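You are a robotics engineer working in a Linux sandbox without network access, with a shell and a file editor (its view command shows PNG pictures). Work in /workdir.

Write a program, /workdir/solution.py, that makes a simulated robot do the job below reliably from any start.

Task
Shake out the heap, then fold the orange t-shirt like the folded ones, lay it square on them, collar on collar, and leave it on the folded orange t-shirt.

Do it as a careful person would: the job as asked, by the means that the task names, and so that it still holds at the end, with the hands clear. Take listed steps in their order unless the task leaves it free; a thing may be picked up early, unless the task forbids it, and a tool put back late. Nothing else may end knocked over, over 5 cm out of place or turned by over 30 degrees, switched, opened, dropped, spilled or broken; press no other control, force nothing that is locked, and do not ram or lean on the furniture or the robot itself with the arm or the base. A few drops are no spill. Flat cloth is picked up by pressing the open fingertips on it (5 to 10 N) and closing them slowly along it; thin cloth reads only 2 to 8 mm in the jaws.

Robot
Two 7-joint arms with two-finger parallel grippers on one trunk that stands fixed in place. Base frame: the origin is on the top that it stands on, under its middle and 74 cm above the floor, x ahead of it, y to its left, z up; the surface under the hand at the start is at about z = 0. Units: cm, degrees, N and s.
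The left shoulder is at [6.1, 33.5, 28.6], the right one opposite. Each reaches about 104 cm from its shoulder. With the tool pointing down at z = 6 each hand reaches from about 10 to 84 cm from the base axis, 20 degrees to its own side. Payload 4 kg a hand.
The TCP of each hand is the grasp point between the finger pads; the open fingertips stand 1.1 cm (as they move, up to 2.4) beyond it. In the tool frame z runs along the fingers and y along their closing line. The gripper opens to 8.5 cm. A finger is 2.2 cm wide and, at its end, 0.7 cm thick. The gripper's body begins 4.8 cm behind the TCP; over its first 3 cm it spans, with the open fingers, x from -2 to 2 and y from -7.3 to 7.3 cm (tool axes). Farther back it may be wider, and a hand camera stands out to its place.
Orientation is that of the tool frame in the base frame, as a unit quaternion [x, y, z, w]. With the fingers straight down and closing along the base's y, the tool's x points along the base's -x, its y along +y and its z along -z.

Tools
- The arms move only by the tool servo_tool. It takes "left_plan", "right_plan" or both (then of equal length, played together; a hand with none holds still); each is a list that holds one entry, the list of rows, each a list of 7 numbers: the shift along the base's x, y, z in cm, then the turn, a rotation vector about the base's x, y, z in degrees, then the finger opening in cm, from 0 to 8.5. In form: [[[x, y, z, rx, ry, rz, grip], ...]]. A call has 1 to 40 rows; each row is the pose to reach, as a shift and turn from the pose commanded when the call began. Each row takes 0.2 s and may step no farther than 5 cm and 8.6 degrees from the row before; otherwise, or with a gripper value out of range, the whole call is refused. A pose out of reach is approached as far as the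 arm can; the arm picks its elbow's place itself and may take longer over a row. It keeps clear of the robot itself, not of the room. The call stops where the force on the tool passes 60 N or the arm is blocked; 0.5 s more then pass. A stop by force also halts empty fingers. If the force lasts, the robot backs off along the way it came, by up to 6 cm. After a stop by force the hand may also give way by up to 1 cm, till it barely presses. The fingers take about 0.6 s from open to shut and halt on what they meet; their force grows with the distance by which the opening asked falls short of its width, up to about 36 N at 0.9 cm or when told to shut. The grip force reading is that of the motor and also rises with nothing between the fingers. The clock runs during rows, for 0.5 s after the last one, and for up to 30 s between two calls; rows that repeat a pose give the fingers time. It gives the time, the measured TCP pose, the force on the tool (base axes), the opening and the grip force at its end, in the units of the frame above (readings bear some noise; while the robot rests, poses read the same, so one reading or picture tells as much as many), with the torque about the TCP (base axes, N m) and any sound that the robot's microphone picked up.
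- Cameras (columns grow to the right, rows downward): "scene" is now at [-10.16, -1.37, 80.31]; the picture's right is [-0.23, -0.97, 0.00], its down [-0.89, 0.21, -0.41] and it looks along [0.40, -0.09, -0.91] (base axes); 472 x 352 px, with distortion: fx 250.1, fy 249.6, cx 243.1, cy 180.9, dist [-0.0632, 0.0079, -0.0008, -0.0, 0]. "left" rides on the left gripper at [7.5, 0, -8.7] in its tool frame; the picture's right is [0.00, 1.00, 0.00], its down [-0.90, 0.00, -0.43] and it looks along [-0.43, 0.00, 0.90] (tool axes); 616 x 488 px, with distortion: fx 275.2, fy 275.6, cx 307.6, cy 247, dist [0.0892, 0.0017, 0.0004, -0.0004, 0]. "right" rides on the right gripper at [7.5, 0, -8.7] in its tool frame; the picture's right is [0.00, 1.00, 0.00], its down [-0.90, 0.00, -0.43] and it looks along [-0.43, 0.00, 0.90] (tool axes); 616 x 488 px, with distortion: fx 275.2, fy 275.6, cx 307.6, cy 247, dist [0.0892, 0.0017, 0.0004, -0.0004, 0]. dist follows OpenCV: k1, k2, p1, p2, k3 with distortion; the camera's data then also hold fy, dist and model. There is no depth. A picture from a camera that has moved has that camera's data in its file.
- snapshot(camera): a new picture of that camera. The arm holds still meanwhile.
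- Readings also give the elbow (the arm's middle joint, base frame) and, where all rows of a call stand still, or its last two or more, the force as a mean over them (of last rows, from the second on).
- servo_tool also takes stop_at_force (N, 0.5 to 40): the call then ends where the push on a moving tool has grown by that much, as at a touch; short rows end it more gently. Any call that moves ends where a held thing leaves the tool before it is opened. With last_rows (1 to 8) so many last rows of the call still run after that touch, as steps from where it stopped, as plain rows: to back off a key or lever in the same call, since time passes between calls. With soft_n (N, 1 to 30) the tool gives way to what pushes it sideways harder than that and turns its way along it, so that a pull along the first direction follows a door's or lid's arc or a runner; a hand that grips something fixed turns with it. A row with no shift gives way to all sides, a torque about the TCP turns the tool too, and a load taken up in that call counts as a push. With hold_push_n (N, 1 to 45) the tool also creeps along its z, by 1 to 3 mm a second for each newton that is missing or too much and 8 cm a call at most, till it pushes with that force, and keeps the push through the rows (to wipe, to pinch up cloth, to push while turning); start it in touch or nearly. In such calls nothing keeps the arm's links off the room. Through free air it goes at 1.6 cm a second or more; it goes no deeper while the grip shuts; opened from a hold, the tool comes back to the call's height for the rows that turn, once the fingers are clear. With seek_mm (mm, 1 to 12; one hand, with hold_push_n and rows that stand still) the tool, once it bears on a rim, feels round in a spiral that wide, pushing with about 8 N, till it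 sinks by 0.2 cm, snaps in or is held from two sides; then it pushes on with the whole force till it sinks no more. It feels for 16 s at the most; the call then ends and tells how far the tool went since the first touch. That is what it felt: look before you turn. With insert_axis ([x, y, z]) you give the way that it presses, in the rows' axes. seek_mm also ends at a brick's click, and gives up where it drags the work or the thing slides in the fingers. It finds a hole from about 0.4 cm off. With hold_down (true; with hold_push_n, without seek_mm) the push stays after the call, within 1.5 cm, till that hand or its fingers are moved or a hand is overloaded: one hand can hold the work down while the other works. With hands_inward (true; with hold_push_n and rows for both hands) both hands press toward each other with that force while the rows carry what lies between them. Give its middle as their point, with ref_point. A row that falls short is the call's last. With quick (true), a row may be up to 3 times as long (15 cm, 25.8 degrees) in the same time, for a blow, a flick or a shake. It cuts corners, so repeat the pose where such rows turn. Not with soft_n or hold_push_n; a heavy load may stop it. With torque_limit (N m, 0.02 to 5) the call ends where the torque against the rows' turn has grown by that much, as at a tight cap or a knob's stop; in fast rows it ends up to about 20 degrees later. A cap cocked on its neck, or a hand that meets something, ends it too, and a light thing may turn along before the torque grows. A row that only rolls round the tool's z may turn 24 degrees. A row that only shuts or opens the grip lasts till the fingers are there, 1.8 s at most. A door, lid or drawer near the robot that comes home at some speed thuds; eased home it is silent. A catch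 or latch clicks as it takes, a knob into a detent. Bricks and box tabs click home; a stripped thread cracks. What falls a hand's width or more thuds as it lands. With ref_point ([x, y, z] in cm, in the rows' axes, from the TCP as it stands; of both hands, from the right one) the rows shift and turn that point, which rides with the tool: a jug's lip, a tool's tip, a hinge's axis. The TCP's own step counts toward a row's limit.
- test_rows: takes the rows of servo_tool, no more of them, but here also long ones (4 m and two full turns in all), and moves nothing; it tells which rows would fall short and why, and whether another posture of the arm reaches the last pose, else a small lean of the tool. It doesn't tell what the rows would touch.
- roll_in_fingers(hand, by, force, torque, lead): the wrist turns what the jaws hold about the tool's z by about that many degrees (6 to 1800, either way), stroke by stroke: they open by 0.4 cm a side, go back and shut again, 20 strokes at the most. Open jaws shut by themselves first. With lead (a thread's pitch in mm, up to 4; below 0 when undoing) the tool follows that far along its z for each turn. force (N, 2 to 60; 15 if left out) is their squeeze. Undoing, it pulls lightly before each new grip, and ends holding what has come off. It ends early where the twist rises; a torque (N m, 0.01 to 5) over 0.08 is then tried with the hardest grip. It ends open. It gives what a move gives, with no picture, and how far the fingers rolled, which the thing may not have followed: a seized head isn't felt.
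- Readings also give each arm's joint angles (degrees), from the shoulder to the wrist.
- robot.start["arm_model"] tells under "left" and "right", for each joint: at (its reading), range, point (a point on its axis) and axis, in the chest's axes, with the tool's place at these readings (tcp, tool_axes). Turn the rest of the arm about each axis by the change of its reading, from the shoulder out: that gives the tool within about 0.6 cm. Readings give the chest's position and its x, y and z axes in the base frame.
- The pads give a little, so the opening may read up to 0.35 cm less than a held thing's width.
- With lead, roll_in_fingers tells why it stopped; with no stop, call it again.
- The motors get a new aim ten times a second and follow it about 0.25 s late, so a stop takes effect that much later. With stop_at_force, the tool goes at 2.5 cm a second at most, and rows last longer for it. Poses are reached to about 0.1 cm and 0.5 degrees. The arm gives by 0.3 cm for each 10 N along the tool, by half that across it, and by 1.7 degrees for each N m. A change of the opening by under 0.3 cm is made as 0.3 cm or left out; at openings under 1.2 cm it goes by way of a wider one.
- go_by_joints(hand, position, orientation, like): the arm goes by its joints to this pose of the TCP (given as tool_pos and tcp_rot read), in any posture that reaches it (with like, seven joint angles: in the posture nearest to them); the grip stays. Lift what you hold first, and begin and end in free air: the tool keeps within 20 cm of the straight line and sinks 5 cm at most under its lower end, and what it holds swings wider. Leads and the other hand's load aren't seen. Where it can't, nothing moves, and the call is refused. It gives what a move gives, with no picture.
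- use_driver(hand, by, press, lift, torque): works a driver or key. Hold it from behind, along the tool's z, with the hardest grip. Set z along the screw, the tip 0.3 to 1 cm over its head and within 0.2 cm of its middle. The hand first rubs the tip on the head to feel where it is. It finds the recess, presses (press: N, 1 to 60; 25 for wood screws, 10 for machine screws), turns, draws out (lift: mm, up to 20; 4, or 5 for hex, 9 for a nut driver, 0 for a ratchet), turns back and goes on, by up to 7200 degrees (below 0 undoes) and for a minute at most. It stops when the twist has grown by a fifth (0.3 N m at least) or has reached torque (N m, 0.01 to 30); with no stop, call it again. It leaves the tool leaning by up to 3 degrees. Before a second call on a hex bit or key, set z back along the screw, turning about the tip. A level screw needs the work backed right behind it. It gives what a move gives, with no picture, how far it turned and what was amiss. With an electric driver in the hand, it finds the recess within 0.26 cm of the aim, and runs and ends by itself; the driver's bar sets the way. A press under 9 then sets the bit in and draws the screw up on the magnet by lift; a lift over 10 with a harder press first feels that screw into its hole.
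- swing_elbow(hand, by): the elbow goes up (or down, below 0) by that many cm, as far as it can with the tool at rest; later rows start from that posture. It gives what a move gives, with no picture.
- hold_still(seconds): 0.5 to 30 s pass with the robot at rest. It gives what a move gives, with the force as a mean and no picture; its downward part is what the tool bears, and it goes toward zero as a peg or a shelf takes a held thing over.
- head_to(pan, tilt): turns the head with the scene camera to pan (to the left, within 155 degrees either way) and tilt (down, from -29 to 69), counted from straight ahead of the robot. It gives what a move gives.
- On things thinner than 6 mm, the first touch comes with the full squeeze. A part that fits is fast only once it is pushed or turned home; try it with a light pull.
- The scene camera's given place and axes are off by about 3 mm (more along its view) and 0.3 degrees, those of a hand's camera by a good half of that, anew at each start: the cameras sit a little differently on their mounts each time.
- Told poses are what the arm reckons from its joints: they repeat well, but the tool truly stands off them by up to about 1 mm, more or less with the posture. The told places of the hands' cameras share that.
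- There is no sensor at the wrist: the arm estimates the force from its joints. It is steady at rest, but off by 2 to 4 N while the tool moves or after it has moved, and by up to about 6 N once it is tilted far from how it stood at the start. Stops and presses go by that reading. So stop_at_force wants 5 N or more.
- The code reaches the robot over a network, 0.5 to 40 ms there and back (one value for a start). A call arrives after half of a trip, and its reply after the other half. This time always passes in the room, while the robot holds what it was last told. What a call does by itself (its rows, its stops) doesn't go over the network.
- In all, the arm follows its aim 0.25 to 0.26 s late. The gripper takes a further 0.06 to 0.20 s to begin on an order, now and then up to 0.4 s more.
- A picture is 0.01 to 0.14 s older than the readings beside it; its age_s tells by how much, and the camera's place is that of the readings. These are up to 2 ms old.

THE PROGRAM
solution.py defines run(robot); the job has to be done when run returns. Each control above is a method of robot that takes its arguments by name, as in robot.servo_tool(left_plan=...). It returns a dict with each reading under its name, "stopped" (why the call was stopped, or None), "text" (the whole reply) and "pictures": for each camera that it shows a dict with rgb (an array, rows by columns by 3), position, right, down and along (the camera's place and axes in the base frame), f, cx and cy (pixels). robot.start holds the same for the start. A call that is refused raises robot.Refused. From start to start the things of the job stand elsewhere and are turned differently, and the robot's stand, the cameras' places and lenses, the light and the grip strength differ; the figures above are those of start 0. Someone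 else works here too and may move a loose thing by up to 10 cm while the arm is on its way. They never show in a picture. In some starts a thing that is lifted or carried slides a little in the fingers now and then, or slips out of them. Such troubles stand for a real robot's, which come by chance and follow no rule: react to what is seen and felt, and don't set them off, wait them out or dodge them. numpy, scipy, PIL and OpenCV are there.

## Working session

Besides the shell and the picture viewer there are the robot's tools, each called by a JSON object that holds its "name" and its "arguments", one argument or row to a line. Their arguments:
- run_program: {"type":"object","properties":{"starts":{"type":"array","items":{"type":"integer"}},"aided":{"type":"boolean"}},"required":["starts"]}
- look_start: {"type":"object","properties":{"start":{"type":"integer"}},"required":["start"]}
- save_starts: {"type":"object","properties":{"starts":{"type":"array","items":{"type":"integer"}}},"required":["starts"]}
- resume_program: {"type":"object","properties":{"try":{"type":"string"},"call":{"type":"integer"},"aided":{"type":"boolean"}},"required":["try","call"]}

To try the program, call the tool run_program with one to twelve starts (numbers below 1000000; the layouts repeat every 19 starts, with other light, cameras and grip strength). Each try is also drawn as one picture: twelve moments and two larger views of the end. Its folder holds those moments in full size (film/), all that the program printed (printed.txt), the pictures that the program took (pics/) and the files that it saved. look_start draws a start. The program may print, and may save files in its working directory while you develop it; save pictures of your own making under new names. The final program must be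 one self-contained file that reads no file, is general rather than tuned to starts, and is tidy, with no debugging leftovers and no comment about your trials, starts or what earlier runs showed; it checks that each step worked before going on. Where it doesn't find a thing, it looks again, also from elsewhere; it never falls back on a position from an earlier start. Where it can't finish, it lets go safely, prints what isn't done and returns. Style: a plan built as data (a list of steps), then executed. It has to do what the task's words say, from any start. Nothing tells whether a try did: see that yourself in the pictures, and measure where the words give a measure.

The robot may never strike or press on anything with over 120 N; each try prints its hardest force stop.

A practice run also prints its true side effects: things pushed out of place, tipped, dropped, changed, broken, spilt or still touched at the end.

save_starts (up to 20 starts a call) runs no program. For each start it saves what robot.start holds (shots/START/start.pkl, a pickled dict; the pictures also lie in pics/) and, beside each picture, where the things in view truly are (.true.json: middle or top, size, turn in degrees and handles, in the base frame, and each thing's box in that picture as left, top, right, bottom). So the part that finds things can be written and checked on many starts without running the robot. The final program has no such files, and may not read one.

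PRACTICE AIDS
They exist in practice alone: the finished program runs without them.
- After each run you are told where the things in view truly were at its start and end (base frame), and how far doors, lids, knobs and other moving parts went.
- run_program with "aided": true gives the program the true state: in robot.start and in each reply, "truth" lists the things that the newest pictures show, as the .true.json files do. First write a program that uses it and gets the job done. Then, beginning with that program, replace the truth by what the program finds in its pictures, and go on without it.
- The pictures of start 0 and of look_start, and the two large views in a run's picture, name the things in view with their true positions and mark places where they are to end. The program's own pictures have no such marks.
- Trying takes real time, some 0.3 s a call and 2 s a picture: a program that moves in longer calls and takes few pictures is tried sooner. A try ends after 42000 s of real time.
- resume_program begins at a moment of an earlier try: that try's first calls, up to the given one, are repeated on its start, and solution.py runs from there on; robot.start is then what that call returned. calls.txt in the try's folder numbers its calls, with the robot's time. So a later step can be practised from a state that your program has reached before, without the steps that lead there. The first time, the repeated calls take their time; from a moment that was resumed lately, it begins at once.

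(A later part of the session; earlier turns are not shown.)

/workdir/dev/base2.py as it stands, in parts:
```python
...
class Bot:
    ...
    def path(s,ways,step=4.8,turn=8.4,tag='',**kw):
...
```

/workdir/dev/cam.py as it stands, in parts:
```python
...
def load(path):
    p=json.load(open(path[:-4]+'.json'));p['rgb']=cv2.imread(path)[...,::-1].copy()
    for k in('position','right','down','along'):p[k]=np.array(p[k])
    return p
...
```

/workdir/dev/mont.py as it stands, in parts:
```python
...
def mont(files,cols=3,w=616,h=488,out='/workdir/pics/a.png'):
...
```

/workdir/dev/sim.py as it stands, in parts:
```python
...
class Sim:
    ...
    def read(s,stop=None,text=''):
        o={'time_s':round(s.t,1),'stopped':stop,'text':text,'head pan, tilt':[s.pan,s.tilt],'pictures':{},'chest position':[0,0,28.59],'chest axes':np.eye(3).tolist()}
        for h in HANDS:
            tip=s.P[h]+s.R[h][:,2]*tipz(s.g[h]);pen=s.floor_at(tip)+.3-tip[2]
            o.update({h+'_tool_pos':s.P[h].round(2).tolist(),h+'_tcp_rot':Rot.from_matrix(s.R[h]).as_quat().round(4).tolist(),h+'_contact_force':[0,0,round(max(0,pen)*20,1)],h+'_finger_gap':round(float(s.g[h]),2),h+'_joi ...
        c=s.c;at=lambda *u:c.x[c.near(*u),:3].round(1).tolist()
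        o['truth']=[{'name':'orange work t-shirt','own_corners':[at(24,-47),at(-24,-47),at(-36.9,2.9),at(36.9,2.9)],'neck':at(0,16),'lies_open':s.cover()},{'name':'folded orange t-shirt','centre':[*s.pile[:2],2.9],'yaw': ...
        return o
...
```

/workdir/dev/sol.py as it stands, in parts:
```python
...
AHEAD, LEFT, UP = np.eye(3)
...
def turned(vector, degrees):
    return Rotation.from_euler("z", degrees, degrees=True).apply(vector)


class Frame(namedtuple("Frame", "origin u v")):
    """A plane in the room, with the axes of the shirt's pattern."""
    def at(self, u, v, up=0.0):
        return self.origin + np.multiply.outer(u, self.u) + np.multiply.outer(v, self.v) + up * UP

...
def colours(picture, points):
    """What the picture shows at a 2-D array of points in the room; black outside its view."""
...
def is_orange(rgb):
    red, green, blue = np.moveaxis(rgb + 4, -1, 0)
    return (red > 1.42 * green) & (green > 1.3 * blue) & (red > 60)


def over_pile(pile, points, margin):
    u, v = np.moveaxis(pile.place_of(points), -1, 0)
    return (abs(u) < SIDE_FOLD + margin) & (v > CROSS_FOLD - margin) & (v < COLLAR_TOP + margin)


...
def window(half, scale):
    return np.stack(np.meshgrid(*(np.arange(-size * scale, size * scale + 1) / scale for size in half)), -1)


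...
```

```bash
cd /workdir; sed -n 520,1029p dev/sol.py
```

```text
            print("REFUSED", refusal)  #D
            self.swift({hand: pose})

    def ease(self, hand):
        """Unwind the arm where it stands, if its shoulder has drifted far round."""
        if np.abs(self.state[hand + "_joint angles"][:3]).max() > 125:
            self.unwind(hand, self.pose[hand])

    def risen(self, hand, height, grip):
        """The pose at this height over the hand's place, with its wrist at ease."""
        point, rot, _ = self.pose[hand]
        outward = unit(level(point - self.shoulder[hand]))
        return self.aim(hand, level(point) + UP * height, 0.3 * outward - UP, np.cross(UP, rot.apply(LEFT)), grip)

    def overhead(self, hand, target, height):
        """The pose that puts this hand's camera over the target."""
        camera = unit(unit(level(target - self.shoulder[hand])) + AHEAD)
        fingers = 0.18 * camera - UP
        rot = self.aim(hand, level(target) + UP * (height - 9) - camera * 6, fingers, camera).rot
        return self.aim(hand, level(target) + UP * height - rot.apply(HAND_CAMERA), fingers, camera, 8.5)

    def hover(self, hand, point, camera, height=20):
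        """The pose before point from which the hand looks at it and then goes to pinch there."""
        rot = self.flat_rotation(hand, point, camera)
        fingers = rot.apply(UP)
        return self.aim(hand, point + fingers * height / fingers[2], fingers, np.cross(UP, rot.apply(LEFT)), PINCH_GAP)

    def pinch(self, spots, *approach, forces=(8,), least=EMPTY_GAP):
        """Press the open fingertips on the cloth and close them along it; spots: point and camera side.

        A hand that got too little, or did not close, spreads its pleat out again and tries the next force.
        """
        rots = {h: self.flat_rotation(h, *spots[h]) for h in spots}
        sunk = {h: 0.03 * (forces[0] - 6) for h in spots}

        def touch(gap, up=0.0, **extra):
            return {**extra, **{h: Pose(spots[h][0] - rot.apply([0, 0, fingertip(gap)])
                                        + UP * (up - sunk[h] + abs(rot.apply(AHEAD)[2])), rot, gap)
                                for h, rot in rots.items()}}

        free = {h: self.push(h) for h in spots}
        ways = [*approach, touch(PINCH_GAP, 7), touch(PINCH_GAP, 2, rows=1), touch(PINCH_GAP, pace=1.05)]
        for force in forces:
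            self.swift(*ways)
            for _ in range(6):
                lacking = {h: force + free[h] - self.push(h) for h in rots}
                note("push", {h: round(force - lacking[h], 1) for h in rots}, sunk)  #D
                amiss = [h for h in rots if not -6 < lacking[h] < 3]
                if not amiss:
                    break
                for hand in amiss:
                    sunk[hand] += np.clip(lacking[hand] * 0.04, -1, 0.3)
                self.move(touch(PINCH_GAP))
            self.move(touch(3), touch(1.5), touch(0))
            rots = {h: rot for h, rot in rots.items() if not least < self.gap(h) < JAMMED_GAP}
            if not rots:
                break
            ways = [touch(1.5), touch(3), touch(PINCH_GAP)]
        return self.took(*spots)

    def took(self, *hands):
        full = {h for h in hands if EMPTY_GAP < self.gap(h) < JAMMED_GAP}
        self.holding |= full
        return full == set(hands)

    def letting_go(self, hands, shift, gap=PINCH_GAP, start=None):
        """The ways that open these hands where they are and then draw them off the cloth."""
        start = start or self.pose
        return [{"rows": 3, **{h: Pose(grip=gap) for h in hands}},
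                {"pace": 4.8, **{h: Pose(start[h].point + shift) for h in hands}}]


# ---------------------------------------------------------------- the job

class Job:
    """The steps of the job and what they hand on to each other."""

    def __init__(self, robot):
        self.arms = Arms(robot)
        self.pile = None                 # the frame of the pile's top shirt
        self.shirt = None                # the frame of the shirt while it lies spread
        self.hold = {}                   # the places of the pattern that the hands hold
        self.cameras = {}                # the sides on which the hands' cameras ride while they carry it

    def beside_pile(self, x, offset):
        """The table point at this x that lies by offset to the left of the pile's middle line."""
        point = self.pile.at(offset, 0.0)
        return level(point + self.pile.v * (x - point[0]) / self.pile.v[0])

    def pair(self, x, y, z, span, lean=0.6, cameras=None, **extra):
        """Both hands side by side, span apart, their fingers leaning ahead."""
        way = dict(extra)
        for hand, side in SIDE.items():
            point = np.array([x, y + side * span / 2, z], float)
            point[2] = max(z, 2.5 + PILE_HEIGHT * over_pile(self.pile, point, 5))
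            inward = 0.35 - 0.014 * max(0, side * point[1] - 42)
            way[hand] = self.arms.bearing(hand, point, AHEAD * lean - LEFT * side * inward - UP,
                                          cameras and cameras[hand])
        return way

    def make_ready(self):
        """Leave the shirt in one hand at most, and bring the free hands up to where they see the table."""
        arms = self.arms
        arms.holding = set(sorted(h for h in arms.holding if arms.gap(h) > EMPTY_GAP)[:1])
        for hand in sorted(set(HANDS) - arms.holding):
            if arms.pose[hand].grip < 8.5 or arms.pose[hand].point[2] < 20:
                arms.swift(*arms.letting_go([hand], UP * max(0, 24 - arms.pose[hand].point[2])), {hand: Pose(grip=8.5)})
            arms.unwind(hand, arms.overhead(hand, np.array([44, 48.0 * SIDE[hand], 0]), 55))
        for hand in list(arms.holding):
            point = arms.pose[hand].point
            arms.carry({hand: Pose(point + UP * max(0, 25 - point[2]))})
            arms.unwind(hand, arms.aim(hand, np.array([42, point[1], 45]), 0.3 * AHEAD - UP))

    def find_pile(self):
        arms = self.arms
        if self.pile is not None:
            return
        anywhere = Frame(np.array([42, 0, PILE_HEIGHT]), LEFT, -AHEAD)
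        for camera, pan in (("scene", 0), ("scene", -30), ("scene", 30), ("right", 30), ("left", 30)):
            arms.robot.head_to(pan=pan, tilt=58)
            pile, score = match_pile(arms.picture(camera), anywhere, 55, 30)
            note("pile", pile.origin, float(np.degrees(np.arctan2(-pile.u[0], pile.u[1]))), score)  #D
            if score > 0.75:
                break
        else:
            raise Setback("the pile is not in sight")
        arms.swift({"right": arms.overhead("right", pile.at(0.0, 1.0), 58)})
        self.pile = pile
        self.track_pile(arms.picture("right"), 0)
        arms.robot.head_to(pan=8, tilt=41)

    def track_pile(self, picture, least):
        """Follow the pile if the picture shows that it has moved by more than least."""
        pile, score = match_pile(picture, self.pile, 13, 15)
        note("pile", pile.origin, float(np.degrees(np.arctan2(-pile.u[0], pile.u[1]))), score, frames_apart(pile, self.pile))  #D
        if score > 0.7 and frames_apart(pile, self.pile) > least:
            self.pile = pile

    def find_shirt(self):
        """The middle of the shirt where it lies beside the pile, or None."""
        best, most = None, 60
        for camera in (*HANDS, "scene"):
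            mask, points = loose_cloth(self.arms.picture(camera), self.pile, np.array([35.0, 0, 0]), (42, 110), 1)
            if mask.sum() > most:
                best, most = level(points[mask > 0].mean(0)), mask.sum()
        return best

    def find_loose_end(self, hand, middle, inset):
        """A point on the end that sticks out farthest from the heap, seen twice alike from above."""
        arms, spot, post = self.arms, None, middle
        for height in (55, 46, 46, 46):
            line = level(post - arms.shoulder[hand])
            post = post + unit(line) * max(0, 27 - np.linalg.norm(line))
            arms.swift({hand: arms.overhead(hand, post, height), OTHER[hand]: self.aside(OTHER[hand])})
            mask, points = loose_cloth(arms.picture(hand), self.pile, middle, (40, 45), 4)
            if not mask.any():
                return None
            middle, merit = heap_shape(mask, points, 4)
            before, spot = spot, outer_corner(mask, points, 4, merit + 0.1 * SIDE[hand] * points[..., 1], inset)
            note("edge", middle, spot)  #D
            if spot is None or before is not None and np.linalg.norm(spot - before) < 3:
                break
            post = (middle + spot) / 2
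        return spot

    def take_edge(self):
        arms = self.arms
        for attempt in range(5):
            if arms.holding:
                return
            middle = self.find_shirt()
            if middle is None and not self.hold:
                raise Setback("the shirt is not in sight")
            hand = "left" if middle is None or middle[1] > -10 else "right"
            if middle is None:
                spot = self.pile.at(10.0 - 5 * attempt, 12.0 - attempt, 0.8)
            else:
                spot = self.find_loose_end(hand, middle, 2 + 0.3 * attempt)
            if spot is not None:
                camera = spot - arms.shoulder[hand]
                self.hold = {hand: SLEEVE_TIP * (SIDE[hand], 1)}
                if arms.pinch({hand: (spot + 0.2 * UP, camera)},
                              {hand: arms.hover(hand, spot, camera, 19), OTHER[hand]: self.aside(OTHER[hand])}):
                    return
                arms.swift({hand: arms.hover(hand, spot, camera, 19)})
            arms.swift({hand: self.aside(hand)})
        raise Setback("the shirt could not be pinched")

    def handy_side(self, hand, point, axis):
        """That end of the axis on which the hand's camera rides with less of a roll of the wrist."""
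        return axis * (1 if axis @ (point - self.arms.shoulder[hand]) > 0 else -1)

    def aside(self, hand):
        return self.arms.aim(hand, np.array([42, 42.0 * SIDE[hand], 42]), AHEAD * 0.4 - UP, grip=8.5)

    def take_lowest(self, holder):
        """Hang the shirt from one hand, take its lowest tip with the other and spread it out."""
        arms, taker, side = self.arms, OTHER[holder], SIDE[holder]
        own, beyond = (self.beside_pile(42, offset * side)[1] * side for offset in (27, -38))
        foot = np.array([42, side * (np.clip(own, 8, 34) if own + beyond < 24 else min(beyond, 8)), 0])
        line = level(foot - arms.shoulder[holder])
        foot, toward = foot + unit(line) * max(0, 44 - np.linalg.norm(line)), LEFT * side

        def viewing(tip, back, aside=0.0):
            return arms.aim(taker, tip + UP * 6 - toward * back + AHEAD * aside, toward - 0.15 * UP, -toward, 8.5)

        def reaching(tip, back):
            fingers = unit(toward + UP * np.clip((tip[2] - 17) / 28, -0.15, 0.4))
            return arms.aim(taker, tip + UP * 1.4 - fingers * back, fingers, -toward, 8.5)

        def hanging(height):
            return arms.aim(holder, foot + UP * height, unit(line) + UP * (height - 100) / 25)

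        start, height, tip = arms.pose[holder].point, 95, foot + UP * 21
        for hand in HANDS:
            if arms.pose[hand].point[2] > 25:
                arms.ease(hand)
        ways = [{holder: hanging(height), taker: viewing(tip, 19, 17)}]
        if start[2] < 30:
            ways[:0] = [{holder: Pose(start + UP * 7)},
                        {holder: arms.aim(holder, foot + UP * 36, [0.3, 0, -1]), taker: viewing(tip + UP * 5, 32, 17)}]
        for _ in range(6):
            arms.carry(*ways)
            arms.wait(1.6)
            pictures = [arms.picture(taker)]
            tip = hanging_tip([*pictures, arms.picture("scene")], arms.tip(holder), self.pile)
            note("tip", tip)  #D
            if tip is None or tip[2] > 28:
                height = max(45, height - (20 if tip is None else tip[2] - 20))
                ways = [{holder: hanging(height), taker: viewing(foot + UP * 20, 19, 17)}]
                continue
            if tip[2] < 17:
                arms.swift({taker: viewing(foot + UP * max(tip[2], 13), 19, 17)})
                pictures = [arms.picture(taker)]
            ways = [{taker: viewing(foot + UP * max(tip[2], 13), 19, 17)}]
            arms.swift({taker: viewing(level(tip + foot) / 2 + UP * max(tip[2], 13), 16)})
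            pictures.append(arms.picture(taker))
            tip = hanging_tip([*pictures, arms.picture("scene")], arms.tip(holder), self.pile)
            note("tip", tip)  #D
            if tip is None:
                continue
            tip = sharpened_tip(pictures, tip)
            note("tip", tip)  #D
            arms.move({taker: reaching(tip, 11)}, {taker: reaching(tip, -0.3)}, {}, {taker: Pose(grip=0), "rows": 3})
            if arms.took(taker):
                break
            ways[:0] = [{taker: reaching(tip, 15)}]
        else:
            raise Setback("the hanging shirt could not be gripped")
        length = arms.span()
        arms.carry(self.pair(*SHOW, min(length - 2, LONGEST_SPAN), 1.2), {})
        self.look_at_hold(min(length + 3, LONGEST_SPAN))

    def look_at_hold(self, widest):
        """Draw the shirt taut between the hands and read from its look where they hold it."""
        arms = self.arms
        for tries_left in (3, 2, 1, 0):
            picture = arms.picture("scene")
            sag, span = ridge_sag(picture, arms.tip("left"), arms.tip("right")), arms.span()
            note("sag", sag, span)  #D
            if sag < 0.08 * span or span > widest - 1 or not tries_left:
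                break
            slack = 8 * sag ** 2 / (3 * span)
            arms.move(self.pair(*SHOW, min(span + np.clip(slack, 1, 8), widest), 1.2, rows=2), {})
        self.track_pile(picture, 4)
        hold, score = read_hold(picture, self.pile, arms.tip("left"), arms.tip("right"), sag, self.hold)
        note("hold", hold, score)  #D
        self.hold = hold if score > 0.7 else {}

    def at_sleeve(self, hand):
        u, v = self.hold[hand]
        return u * SIDE[hand] > 19 and v > -8

    def at_sleeve_tips(self, leeway):
        """Whether both sleeves are held so far out and up that the shirt hangs smooth."""
        return (bool(self.hold) and self.arms.span() > SLEEVE_SPAN - 1.5 * leeway
                and all(np.all(self.hold[h] * (SIDE[h], 1) > SLEEVE_END - leeway) for h in HANDS))

    def hang_of(self, places):
        """How far from the left hand and how deep these places of the pattern hang."""
        line = unit(self.hold["right"] - self.hold["left"])
        return (places - self.hold["left"]) @ line, abs((places - self.hold["left"]) @ [-line[1], line[0]])

    def next_regrip(self):
        """The hand whose own sleeve hangs lowest, clear of the hem, and can be taken next; or None."""
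        for hand in self.hold:
            place = SLEEVE_TIP * (SIDE[hand], 1)
            _, depths = self.hang_of(np.array([place, place * (-1, 1), HALF_OUTLINE[-1], np.multiply(HALF_OUTLINE[-1], (-1, 1))]))
            if not self.at_sleeve(hand) and depths[0] > max(depths[1:]) + 6:
                return hand
        return None

    def regrip(self, hand):
        """Trail the shirt on the table so that this hand's sleeve lies bare, and take it by its tip."""
        arms, place, way = self.arms, SLEEVE_TIP * (SIDE[hand], 1), SLEEVE_WAY * (SIDE[hand], 1)
        along, depth = self.hang_of(place)
        span = arms.span()
        along *= span / np.linalg.norm(self.hold["left"] - self.hold["right"])
        y = min(self.beside_pile(42, WORK_PLACE)[1], arms.shoulder[hand][1] + 79 - span / 2 + along)
        spot = np.array([47, y + span / 2 - along, 0])
        arms.move(self.pair(spot[0] + 24, y, depth + 13, span, 1.2, pace=6.5), self.pair(spot[0] + 7, y, depth + 1, span, 0.8),
                  self.pair(spot[0] - 27, y, max(7, depth - 27), span, 0.1),
                  self.pair(spot[0] - 29, y, 8, span, 0), pace=5.5, turn=10)
        camera = spot - arms.shoulder[hand]
        arms.swift(*arms.letting_go([hand], UP * 9, 6), {hand: arms.hover(hand, spot, camera, 26)})
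        arms.ease(hand)

        line = unit(self.hold["right"] - self.hold["left"])
        down = unit(place - self.hold["left"] - line * ((place - self.hold["left"]) @ line))
        outward = unit(AHEAD * (way @ down + 0.3) - LEFT * (way @ line))
        for height in (30, 26):
            mask, points = loose_cloth(arms.picture(hand), self.pile, spot, (16, 16), 4)
            corner = outer_corner(mask, points, 4, points @ outward, 1.8)
            note("corner", corner, "expected", spot, outward)  #D
            if corner is not None and arms.pinch({hand: (corner, self.handy_side(hand, corner, np.cross(outward, UP)))}):
                break
            arms.swift({hand: arms.hover(hand, spot, camera, height)})
        else:
            raise Setback("the sleeve could not be pinched")
        self.hold[hand] = place - 2.5 * way
        length = np.linalg.norm(self.hold["left"] - self.hold["right"])
        span = min(arms.span(), 0.88 * length)
        arms.carry({hand: Pose(arms.pose[hand].point + UP * 8)},
                   self.pair(42, y * 0.6, 40, 0.85 * span, 0.4), self.pair(*SHOW, span, 1.2), {})
        self.look_at_hold(length if self.at_sleeve(OTHER[hand]) else 0.88 * length)

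    def take_sleeves(self):
        """Change the hold, hand by hand, till each hand has the end of its own sleeve."""
        arms, kept = self.arms, None
        for attempt in range(10):
            if len(arms.holding) == 1:
                newest = OTHER[min(arms.holding)]
                self.hold.pop(newest, None)
                self.take_lowest(OTHER[newest])
            else:
                newest, kept = self.next_regrip(), None
                self.regrip(newest)
            if self.at_sleeve_tips(leeway=attempt / 3):
                return
            if not self.next_regrip():
                outermost = max(self.hold, key=lambda h: hang_length(self.hold[h]) + 20 * self.at_sleeve(h), default=newest)
                kept = outermost if outermost != kept else newest
                arms.carry(*arms.letting_go([OTHER[kept]], LEFT * SIDE[kept] * -8, 8.5))
        raise Setback("the sleeves were not found")

    def shake(self):
        span = self.arms.span()
        up, down = (self.pair(x, 4, z, span - 3, 1.2, rows=1) for x, z in ((54, 81), (48, 70)))
        self.arms.move(*[up, {}, down, {}] * 2, self.pair(*SHOW, span, 1.2, rows=3), pace=14, turn=20)
        self.arms.picture("scene")  #D

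    def lay_open(self):
        arms = self.arms
        span = arms.span() - 1
        y = max(self.beside_pile(x, WORK_PLACE)[1] for x in (35, 52))
        arms.move(self.pair(61, y, 62, span, 1.2), self.pair(70, y, 55, span, 1.2, pace=3.5),
                  self.pair(62, y, 42, span, 1.0), self.pair(20.5, y, 5, span, 0.1), pace=5.5, turn=10)
        self.shirt = Frame(level(arms.tip("left") + arms.tip("right")) / 2 + 0.2 * UP, LEFT, -AHEAD)

    def take_middle(self):
        arms = self.arms
        places = {h: np.array([22.0 * SIDE[h], CROSS_FOLD + 0.7]) for h in HANDS}
        spots = {h: level(self.shirt.at(*places[h])) for h in HANDS}
        self.cameras = {h: self.handy_side(h, spots[h] - LEFT * 8, LEFT) for h in HANDS}
        arms.swift(*arms.letting_go(HANDS, UP * 4, 6), {h: arms.risen(h, 20, PINCH_GAP) for h in HANDS})
        for hand in HANDS:
            arms.unwind(hand, arms.hover(hand, spots[hand], self.cameras[hand], 24))
        arms.picture("scene")  #D
        for hand in HANDS:
            picture = arms.picture(hand)
            frame, rough = match(picture, OPEN, self.shirt, places[hand] - (0, 7), (9, 13), 12, range(-18, 19, 3), self.pile)
            frame, score = match(picture, OPEN, frame, places[hand] - (SIDE[hand], 2), (5, 7), 2, range(-6, 7, 2), self.pile, 4)
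            spots[hand] = level(frame.at(*places[hand]))
            note("middle", hand, spots[hand], score, rough)  #D
            if rough < 0.72 or score < 0.82:
                raise Setback("the shirt does not lie open")
        across = unit(spots["left"] - spots["right"])
        if not arms.pinch({h: (spots[h], across * self.cameras[h][1]) for h in HANDS}):
            raise Setback("the shirt's sides could not be pinched")
        self.hold = places

    def lay_doubled(self):
        """Lay the shirt so that its left side fold lies on the bare table, within reach of both hands."""
        arms = self.arms
        middle, width = (arms.tip("left") + arms.tip("right")) / 2, 2 * self.hold["left"][0]
        span = np.clip(arms.span() - 0.5, 0.96 * width, 0.99 * width)
        y = min(self.beside_pile(38, 40)[1], 20)
        if y < self.beside_pile(38, 28)[1]:
            y = min(self.beside_pile(x, -21.5)[1] for x in (28, 50))
        y -= SIDE_FOLD
        x = min(55, self.pile.at(0.0, CROSS_FOLD)[0] + 4)

        def line(x, y, z, lean, **extra):
            return self.pair(x, y, z, span, lean, self.cameras, **extra)

        arms.move({h: Pose(arms.pose[h].point + UP * 6) for h in HANDS}, line(middle[0] - 4, middle[1], 45, 0, pace=7),
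                  line(x - 24, y, 45, 0), line(x - 34.5, y, 37, 0, pace=3), line(x, y, 2.5, -0.4), pace=5, turn=10)
        self.shirt = Frame(np.array([x + CROSS_FOLD, y, 0.3]), LEFT, -AHEAD)

    def take_side(self):
        arms = self.arms
        first, second = HANDS if self.shirt.origin[1] > self.pile.origin[1] else HANDS[::-1]
        near = "left" if self.pile.origin[1] < 3 else "right"
        self.hold = {near: np.array([SIDE_FOLD, 7.0]), OTHER[near]: np.array([SIDE_FOLD, -13.8])}
        arms.swift(*arms.letting_go(HANDS, UP * 5 + AHEAD, 3.5),
                   {h: arms.risen(h, 22, 8.5) for h in HANDS})
        arms.unwind(second, arms.overhead(second, self.pile.at(4.0 * SIDE[second], 1.0), 56))
        arms.unwind(first, arms.overhead(first, self.shirt.at(4.0 * SIDE[first], 1.0), 56))
        arms.picture("scene")  #D
        self.track_pile(arms.picture(second), 2)
        picture = arms.picture(first)
        printed, clear = match_print(picture, self.shirt._replace(origin=level(self.shirt.origin) + UP), 6)
        frame, score = match(picture, DOUBLED, self.shirt._replace(origin=level(printed.origin) + 0.6 * UP),
                             (0.0, 1.0), (18, 22), (0, 3), np.arange(-7, 7.1, 0.7), self.pile, 4)
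        note("doubled", frame.origin, frame.u, "expected", self.shirt.origin, score, "print", frame.place_of(printed.origin), printed.u, clear, frames_apart(frame, printed))  #D
        if score < 0.8 or clear < 0.15 or frames_apart(frame, printed) > 2.5:
            raise Setback("the shirt does not lie doubled")
        self.shirt = frame
        spots = {h: (level(frame.at(*self.hold[h])) + 0.1 * UP, -frame.v) for h in HANDS}
        arms.swift(*({h: arms.hover(h, *spots[h], 14)} for h in (first, second)))
        if not arms.pinch(spots, forces=(14, 15, 15), least=DOUBLED_GAP):
            raise Setback("the doubled shirt could not be pinched")

    def lay_on_pile(self):
        """Lower the hanging shirt across the pile and back, so that both its sides end up underneath."""
        arms, pile = self.arms, self.pile

        def bearing(hand, point, leans):
            """Fingers that lean across the held line twist it least; what the lean takes up is let down."""
            poses = [arms.bearing(hand, point, -UP - pile.u * lean * SIDE[hand], -pile.v) for lean in leans]
            twists = np.abs([pose.rot.apply(AHEAD)[2] for pose in poses])
            best = np.argmin(twists + 0.1 * np.array(leans))
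            taken_up = 1.2 * twists[best] - 0.5 * poses[best].rot.apply(UP) @ pile.u
            return poses[best]._replace(point=poses[best].point - UP * taken_up)

        def line(u, v, up, leans=(0.65, 0.8, 1, 1.25, 1.5, 1.8), taut=0.975):
            return {h: bearing(h, pile.at(u, v + self.hold[h][1] * taut, up), leans) for h in HANDS}

        clear = {h: arms.bearing(h, self.shirt.at(*self.hold[h] * (1, 0.975), 30), -UP - LEFT * 0.4 * SIDE[h], AHEAD)
                 for h in HANDS}
        arms.move({h: Pose(arms.pose[h].point + UP * 6) for h in HANDS}, clear, line(9.4, 1.25, 53))
        if arms.gap(max(HANDS, key=lambda h: self.hold[h][1])) < DOUBLED_GAP - SETTLING:
            raise Setback("the lower half of the shirt is not in the fingers")
        arms.wait(1.5)
        arms.picture("scene")  #D
        arms.move(line(-17.6, 1.25, 26), line(12.2, 0.35, 1.5, [0.2], 1))
        arms.picture("scene")  #D
        arms.swift(*arms.letting_go(HANDS, UP * 9 + pile.u * 3, 4))

    def check(self):
        """See from above that the shirt lies square on the pile with nothing sticking out."""
        arms, pile = self.arms, self.pile
        arms.swift({h: self.aside(h) for h in HANDS})
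        arms.unwind("right", arms.overhead("right", pile.at(0.0, 1.0), 58))
        picture = arms.picture("right")
        arms.picture("scene")  #D
        printed, clear = match_print(picture, pile._replace(origin=pile.origin + UP), 6)
        note("check", pile.place_of(printed.origin), printed.u, pile.u, clear, frames_apart(pile, printed), [overhang(picture, pile, m) for m in (1, 1.5, 2, 2.5)])  #D
        if clear < 0.15 or frames_apart(pile, printed) > 3:
            raise Setback("the shirt does not lie square on the pile")
        if overhang(picture, pile, 1.5) > 1.5:
            raise Setback("the shirt sticks out over the pile")

    def let_go(self):
        """Put down what is still held beside the pile and take the hands away."""
        arms = self.arms
        for _ in range(3):
            try:
                self.make_ready()
                for hand in list(arms.holding):
                    spot = self.beside_pile(40, WORK_PLACE)
                    arms.carry({hand: arms.aim(hand, spot + UP * 75)}, {hand: arms.aim(hand, spot + UP * 14)})
                    arms.carry(*arms.letting_go([hand], UP * 20, 8.5))
                return
            except Setback as setback:
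                print("while letting go:", setback)


PLAN = [
    ("free the hands", Job.make_ready),
    ("find the pile", Job.find_pile),
    ("take the shirt by its edge", Job.take_edge),
    ("take it by both sleeves", Job.take_sleeves),
    ("shake it out", Job.shake),
    ("lay it open", Job.lay_open),
    ("take it by its middle", Job.take_middle),
    ("lay it down doubled", Job.lay_doubled),
    ("take it along one side", Job.take_side),
    ("fold it onto the pile", Job.lay_on_pile),
    ("check it", Job.check),
]


def run(robot):
    job = Job(robot)
    for _ in range(MAX_ROUNDS):
        for done, (name, step) in enumerate(PLAN):
            print("==", name)  #D
            try:
                step(job)
            except (Setback, robot.Refused) as setback:
                print(f"could not {name}: {setback}")
                break
        else:
            print("the shirt lies folded on the pile")
            return
        if job.arms.state["time_s"] > MAX_SECONDS:
            break
    job.let_go()
    print("not done:", "; ".join(name for name, _ in PLAN[done:]))
```

```bash
cd /workdir; ls runs; cat dev/meas.py; grep -h "^check" runs/*/printed.txt
```

```text
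002_start1
003_start0
004_start0
004_start3
004_start5
004_start8
005_start3
006_start3
007_start3
008_start4
008_start8
009_start4
009_start8
010_start4
010_start8
011_start14
011_start4
012_start23
012_start32
013_start20
013_start35
014_start35
015_start35
016_start19
016_start30
017_start25
017_start49
018_start49
019_start25
020_start25
021_start26
021_start27
022_start27
022_start28
"""python3 dev/meas.py RUN... : top views of the pile before and after, in the pile's frame, with the extents"""
import sys,glob,re,json;sys.path.insert(0,'/workdir/dev')
import cam,sol,mont,numpy as np,cv2
S=9
def truth(k):
    tr=[]
    for c in('scene','left','right'):tr+=json.load(open(f'/workdir/shots/{k%19}/pics/000_{c}.true.json'))['things']
    return [t for t in tr if t['name'].startswith('folded') and t['centre'][2]>2][0]
def view(f,fr,z):
    p=cam.load(f);a=np.arange(24,-24,-1/S);b=np.arange(21,-21,-1/S);B,A=np.meshgrid(b,a)
    return sol.colours(p,fr[0]+A[...,None]*fr[1]+B[...,None]*fr[2]+[0,0,z])
def box(im,a0,a1,b0,b1,col):cv2.rectangle(im,(int((21-b1)*S),int((24-a1)*S)),(int((21-b0)*S),int((24-a0)*S)),col,1)
def extent(rgb):
    r,g,b=np.moveaxis(rgb,-1,0);m=sol.is_orange(rgb);wood=np.median((r/(b+1))[~m&(r>90)]);white=(r/(b+1)<1+(wood-1)*.35)&(r>110)
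    m=cv2.morphologyEx((m|white&(cv2.dilate(m.astype(np.uint8),np.ones((3*S,3*S)))>0)).astype(np.uint8),cv2.MORPH_OPEN,np.ones((7,7)))
    n,l=cv2.connectedComponents(m);m=l==np.bincount(l[l>0]).argmax();i,j=np.where(m);a,b=24-i/S,21-j/S
    far=[a[abs(b-k)<1].max(initial=-99) for k in(11,0,-11)];lf=[b[abs(a-k)<1].max(initial=-99) for k in(-10,2,14)];rt=[b[abs(a-k)<1].min(initial=99) for k in(-10,2,14)]
    return m,f'along {a.min():.1f}..{a.max():.1f} across {b.min():.1f}..{b.max():.1f} | far {np.round(far,1)} left {np.round(lf,1)} right {np.round(rt,1)}'
ims=[]
for run in sys.argv[1:]:
    k=int(run.split('start')[1]);t=truth(k);y=np.radians(t['yaw']-90);fr=(np.r_[t['centre'][:2],0],np.array([np.cos(y),np.sin(y),0]),np.array([-np.sin(y),np.cos(y),0]))
    fs=[f for f in sorted(glob.glob(f'/workdir/runs/{run}/pics/*.png')) if 'scene' not in f and '/000_' not in f]
    im=view(fs[-1],fr,4.7);m,txt=extent(im);print(run,txt);im=im.astype(np.uint8)[...,::-1].copy()
    if len(sys.argv)<4:
        b=view(fs[0],fr,3.3);print('  before',extent(b)[1]);b=b.astype(np.uint8)[...,::-1].copy();box(b,-18.6,18.6,-14.3,14.3,(255,0,0));ims.append(b)
    box(im,-18.6,18.6,-14.3,14.3,(255,0,0));box(im,-21.1,21.1,-16.8,16.8,(0,0,0));cv2.putText(im,run,(3,12),0,.45,(0,0,0),1);ims.append(im)
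mont.mont(ims,min(4,len(ims)),42*S,48*S)
print(t)
check [-0.49, -0.28] [0.02, 1.0, 0.0] [0.07, 1.0, 0.0] 0.29 1.78 [np.float64(0.0), np.float64(0.0), np.float64(0.0), np.float64(0.0)]
check [-0.0, 0.25] [0.14, 0.99, 0.0] [0.16, 0.99, 0.0] 0.3 0.59 [np.float64(4.6875), np.float64(0.5), np.float64(0.0), np.float64(0.0)]
check [0.25, -0.25] [-0.17, 0.98, 0.0] [-0.17, 0.98, 0.0] 0.3 0.35 [np.float64(8.0), np.float64(0.0), np.float64(0.0), np.float64(0.0)]
check [-0.0, 0.25] [-0.17, 0.98, 0.0] [-0.17, 0.98, 0.0] 0.3 0.25 [np.float64(0.0), np.float64(0.0), np.float64(0.0), np.float64(0.0)]
check [-1.73, 0.56] [-0.18, 0.98, 0.0] [-0.21, 0.98, 0.0] 0.31 2.55 [np.float64(1.5), np.float64(0.0), np.float64(0.0), np.float64(0.0)]
check [-1.88, -1.02] [0.07, 1.0, 0.0] [0.21, 0.98, 0.0] 0.31 5.38 [np.float64(17.9375), np.float64(12.75), np.float64(8.4375), np.float64(5.0625)]
check [0.01, -0.5] [-0.09, 1.0, 0.0] [-0.07, 1.0, 0.0] 0.3 0.81 [np.float64(5.375), np.float64(1.125), np.float64(0.0), np.float64(0.0)]
check [0.24, 0.26] [0.17, 0.99, 0.0] [0.22, 0.98, 0.0] 0.25 1.51 [np.float64(0.0), np.float64(0.0), np.float64(0.0), np.float64(0.0)]
check [-0.5, 1.0] [0.22, 0.98, 0.0] [0.22, 0.98, 0.0] 0.25 1.12 [np.float64(0.0), np.float64(0.0), np.float64(0.0), np.float64(0.0)]
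check [0.25, 0.25] [-0.07, 1.0, 0.0] [-0.07, 1.0, 0.0] 0.3 0.35 [np.float64(21.125), np.float64(11.4375), np.float64(3.0), np.float64(0.5)]
check [-0.5, -0.26] [-0.2, 0.98, 0.0] [-0.19, 0.98, 0.0] 0.32 0.97 [np.float64(0.5), np.float64(0.0), np.float64(0.0), np.float64(0.0)]
check [0.02, -1.25] [-0.17, 0.99, 0.0] [-0.15, 0.99, 0.0] 0.33 1.52 [np.float64(22.4375), np.float64(15.0), np.float64(10.0), np.float64(7.75)]
check [-0.0, 0.25] [0.22, 0.98, 0.0] [0.24, 0.97, 0.0] 0.32 0.59 [np.float64(1.625), np.float64(0.0), np.float64(0.0), np.float64(0.0)]
```

```bash
cd /workdir; cat > dev/t_chk.py <<'E'
import sys,glob,re,json;sys.path.insert(0,'/workdir/dev')
import cam,sol,numpy as np,cv2
from sol import *
def over(picture,pile,margin,up,kind):
    points = pile.at(*np.moveaxis(window((40, 40), 4), -1, 0), up)
    rgb = colours(picture, points)
    table = np.median(rgb[over_pile(pile, points, 9) & ~over_pile(pile, points, 3)], axis=0)
    red, _, blue = np.moveaxis(rgb / (table + 1), -1, 0)
    o=is_orange(rgb);w=(blue > 1.15) & (blue > 1.2 * red)
    cloth = (o|w).astype(np.uint8)
    _, parts = cv2.connectedComponents(cv2.dilate(cloth, np.ones((4, 4))))
    joined = (cloth > 0) & np.isin(parts, parts[over_pile(pile, points, 0) & (cloth > 0)])
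    return (joined & (o if kind=='o' else w&~o) & ~over_pile(pile, points, margin)).sum() / 16
for run in "011_start14 012_start23 013_start20 013_start35 016_start19 016_start30 017_start25 017_start49 018_start49 020_start25 021_start26 022_start27 022_start28".split():
    fs=[f for f in sorted(glob.glob(f'/workdir/runs/{run}/pics/*.png')) if 'scene' not in f and '/000_' not in f]
    txt=open(f'/workdir/runs/{run}/printed.txt').read()
    m=re.findall(r'^pile \[(.*?)\] (\S+)',txt,re.M)
    if len(m)<2: print(run,'no pile');continue
    o=np.array(eval(m[1][0]));a=float(m[1][1]);pile=Frame(o,turned(LEFT,a),turned(-AHEAD,a))
    p=cam.load(fs[-1])
    print(run,'O1',[over(p,pile,m,1,'o') for m in(1.5,2,2.5,3)],'O3',[over(p,pile,m,3,'o') for m in(1.5,2,2.5)],'W',[over(p,pile,m,1,'w') for m in(1,1.5,2,2.5)])
E
python3 dev/t_chk.py | sed 's/np.float64//g;s/[()]//g'; python3 dev/meas.py 022_start27 017_start25 017_start49 016_start30 016_start19 022_start28 021_start26 020_start25 | head -8
```

```text
011_start14 O1 [0.0, 0.0, 0.0, 0.0] O3 [0.0, 0.0, 0.0] W [2.375, 0.0, 0.0, 0.0]
012_start23 O1 [0.0, 0.0, 0.0, 0.0] O3 [0.0, 0.0, 0.0] W [0.0, 0.0, 0.0, 0.0]
013_start20 O1 [0.0, 0.0, 0.0, 0.0] O3 [0.0, 0.0, 0.0] W [0.0, 0.0, 0.0, 0.0]
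013_start35 O1 [0.0, 0.0, 0.0, 0.0] O3 [0.0, 0.0, 0.0] W [7.9375, 4.375, 1.625, 0.3125]
016_start19 O1 [0.0, 0.0, 0.0, 0.0] O3 [0.0, 0.0, 0.0] W [0.0, 0.0, 0.0, 0.0]
016_start30 O1 [9.125, 5.5625, 2.8125, 0.875] O3 [3.6875, 1.4375, 0.0625] W [11.1875, 9.375, 8.125, 7.0]
017_start25 O1 [6.875, 5.3125, 2.75, 0.625] O3 [3.6875, 1.25, 0.0] W [3.0, 3.0, 1.6875, 0.6875]
017_start49 O1 [0.9375, 0.0, 0.0, 0.0] O3 [0.0, 0.0, 0.0] W [41.5625, 33.625, 26.875, 20.8125]
018_start49 O1 [0.0, 0.0, 0.0, 0.0] O3 [0.0, 0.0, 0.0] W [0.0, 0.0, 0.0, 0.0]
020_start25 no pile
021_start26 O1 [0.0, 0.0, 0.0, 0.0] O3 [0.0, 0.0, 0.0] W [0.0, 0.0, 0.0, 0.0]
022_start27 O1 [4.3125, 0.6875, 0.0, 0.0] O3 [0.0, 0.0, 0.0] W [11.6875, 10.125, 8.9375, 7.0]
022_start28 O1 [0.0, 0.0, 0.0, 0.0] O3 [0.0, 0.0, 0.0] W [0.0, 0.0, 0.0, 0.0]
022_start27 along -16.9..20.3 across -14.1..14.2 | far [19.2 19.6 20.3] left [14.2 14.2 13.9] right [-13.6 -14.1 -13.8]
017_start25 along -17.2..19.2 across -13.7..14.1 | far [18.3 18.3 19.2] left [13.8 14.  13.8] right [-13.4 -13.  -13.7]
017_start49 along -18.7..17.3 across -13.7..14.0 | far [16.6 16.7 17.2] left [13.7 14.  13.4] right [-13.6 -13.1 -13.7]
016_start30 along -18.1..21.3 across -14.2..13.9 | far [17.8 18.1 21.2] left [13.8 13.8 13.4] right [-13.8 -14.  -14.2]
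016_start19 along -18.6..17.8 across -14.2..14.6 | far [17.6 17.7 17.7] left [14.1 14.6 14.3] right [-13.9 -14.  -13.6]
022_start28 along -18.3..17.9 across -13.3..15.6 | far [17.8 17.4 17.6] left [15.4 15.  14.4] right [-13.1 -12.7 -13.3]
021_start26 along -17.8..18.7 across -14.0..15.1 | far [18.4 17.8 18.2] left [15.  14.2 13.9] right [-13.4 -13.7 -14. ]Traceback (most recent call last):
  File "/workdir/dev/meas.py", line 23, in <module>
    im=view(fs[-1],fr,4.7);m,txt=extent(im);print(run,txt);im=im.astype(np.uint8)[...,::-1].copy()
            ~~^^^^
IndexError: list index out of range
```

View /workdir/pics/a.png

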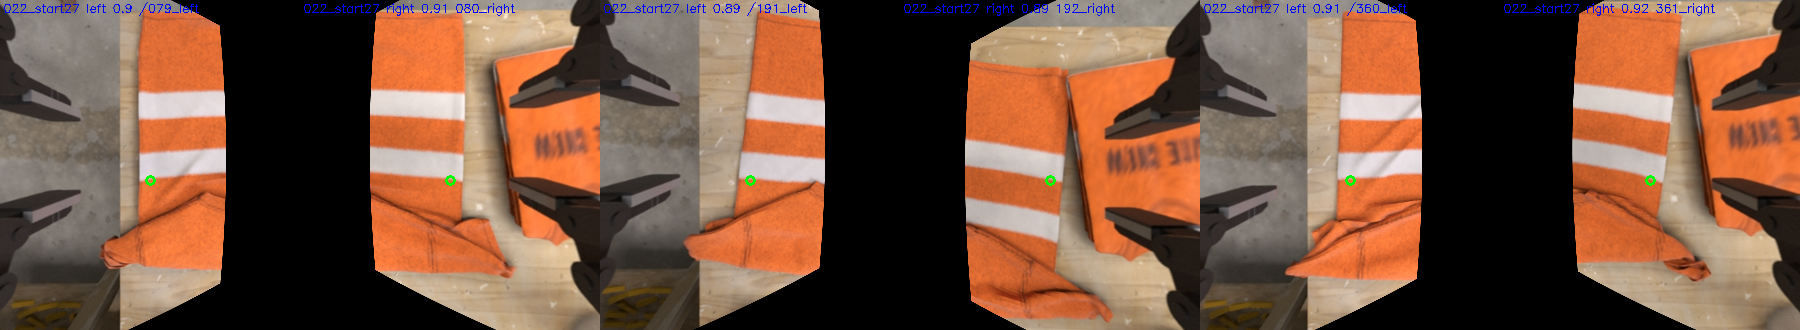

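```bash
cd /workdir; python3 dev/meas.py 022_start27 017_start25 017_start49 016_start30 016_start19 022_start28 021_start26 013_start35 | head -8; ls runs/022_start27/pics | tail -4
```

```text
022_start27 along -16.9..20.3 across -14.1..14.2 | far [19.2 19.6 20.3] left [14.2 14.2 13.9] right [-13.6 -14.1 -13.8]
017_start25 along -17.2..19.2 across -13.7..14.1 | far [18.3 18.3 19.2] left [13.8 14.  13.8] right [-13.4 -13.  -13.7]
017_start49 along -18.7..17.3 across -13.7..14.0 | far [16.6 16.7 17.2] left [13.7 14.  13.4] right [-13.6 -13.1 -13.7]
016_start30 along -18.1..21.3 across -14.2..13.9 | far [17.8 18.1 21.2] left [13.8 13.8 13.4] right [-13.8 -14.  -14.2]
016_start19 along -18.6..17.8 across -14.2..14.6 | far [17.6 17.7 17.7] left [14.1 14.6 14.3] right [-13.9 -14.  -13.6]
022_start28 along -18.3..17.9 across -13.3..15.6 | far [17.8 17.4 17.6] left [15.4 15.  14.4] right [-13.1 -12.7 -13.3]
021_start26 along -17.8..18.7 across -14.0..15.1 | far [18.4 17.8 18.2] left [15.  14.2 13.9] right [-13.4 -13.7 -14. ]
013_start35 along -17.9..19.1 across -13.4..15.1 | far [18.3 18.2 17.1] left [14.8 14.8 14.4] right [-13.4 -12.9 -13.4]
394_right.json
394_right.png
395_scene.json
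395_scene.png
```

View /workdir/pics/a.png

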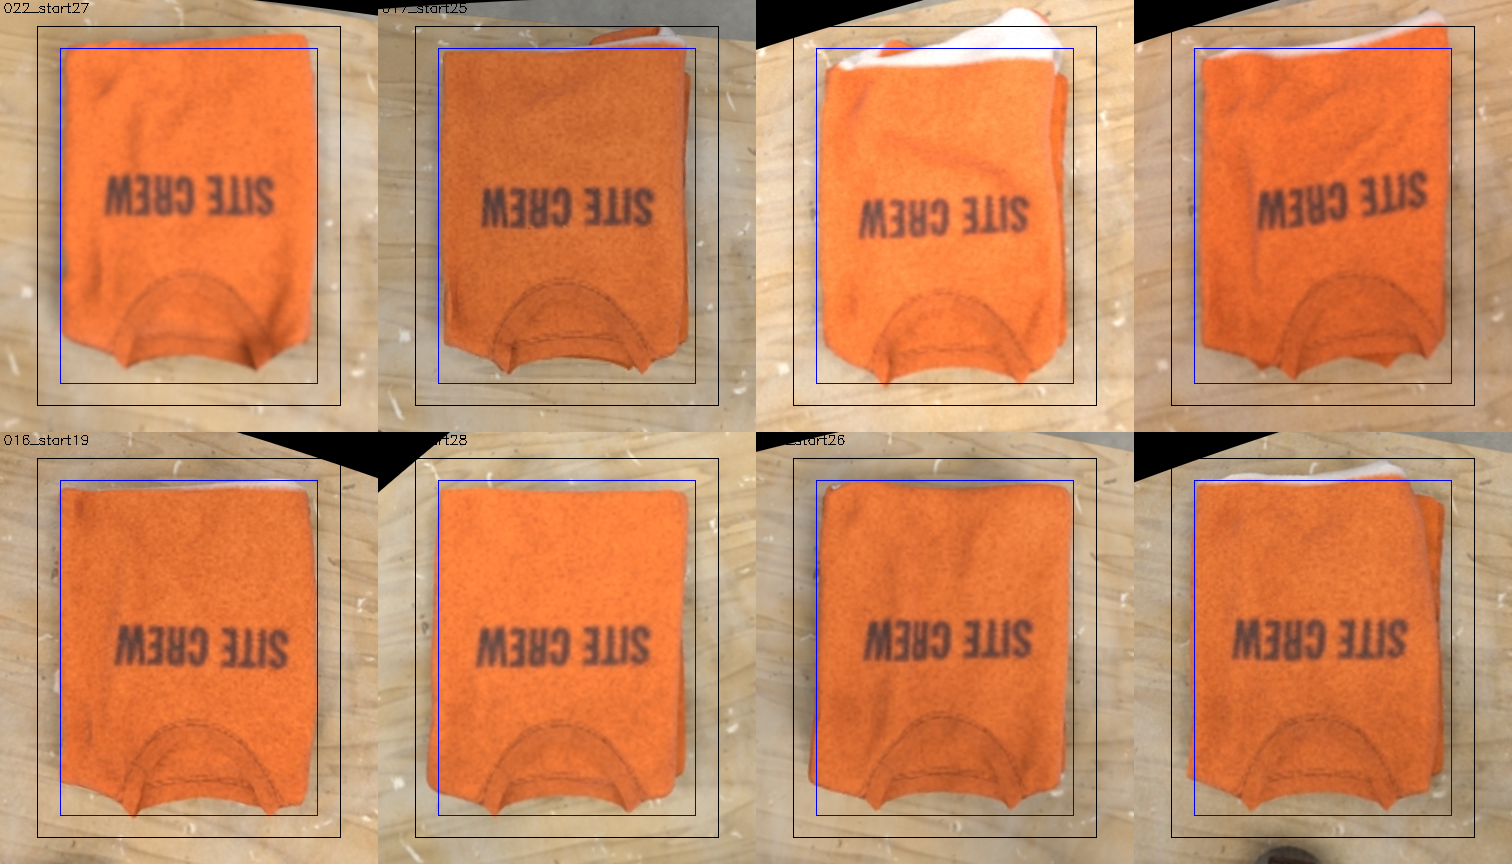

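```bash
cd /workdir; cat > dev/t_chk2.py <<'E'
import sys,glob,re,json;sys.path.insert(0,'/workdir/dev')
import cam,sol,mont,numpy as np,cv2
from sol import *
ims=[]
for run in "013_start35 016_start30 017_start25 017_start49 022_start27 021_start26".split():
    fs=[f for f in sorted(glob.glob(f'/workdir/runs/{run}/pics/*.png')) if 'scene' not in f and '/000_' not in f]
    txt=open(f'/workdir/runs/{run}/printed.txt').read()
    m=re.findall(r'^pile \[(.*?)\] (\S+)',txt,re.M)
    o=np.array(eval(m[1][0]));a=float(m[1][1]);pile=Frame(o,turned(LEFT,a),turned(-AHEAD,a))
    p=cam.load(fs[-1])
    points = pile.at(*np.moveaxis(window((40, 40), 4), -1, 0), 1.0)
    rgb = colours(p, points)
    table = np.median(rgb[over_pile(pile, points, 9) & ~over_pile(pile, points, 3)], axis=0)
    red, _, blue = np.moveaxis(rgb / (table + 1), -1, 0)
    w=(blue > 1.15) & (blue > 1.2 * red)
    near=w&over_pile(pile,points,5)&~over_pile(pile,points,1)
    print(run,table,near.sum()/16,np.percentile(red[near],[10,50,90]).round(2) if near.any() else '',np.percentile(blue[near],[10,50,90]).round(2) if near.any() else '')
    im=rgb.astype(np.uint8)[...,::-1].copy();ims.append(im.copy());im[w]=(255,0,0);ims.append(im)
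mont.mont(ims,4,400,400)
E
python3 dev/t_chk2.py
```

```text
013_start35 [179. 158. 130.] 7.9375 [1.06 1.14 1.22] [1.31 1.46 1.56]
016_start30 [192. 157. 123.] 11.875 [1.07 1.18 1.25] [1.34 1.53 1.64]
017_start25 [177. 157. 128.] 7.8125 [0.97 1.04 1.18] [1.21 1.29 1.46]
017_start49 [233. 201. 161.] 40.625 [1.07 1.09 1.09] [1.38 1.53 1.57]
022_start27 [203. 176. 139.] 12.625 [1.   1.05 1.08] [1.21 1.27 1.31]
021_start26 [188. 165. 136.] 0.0  
```

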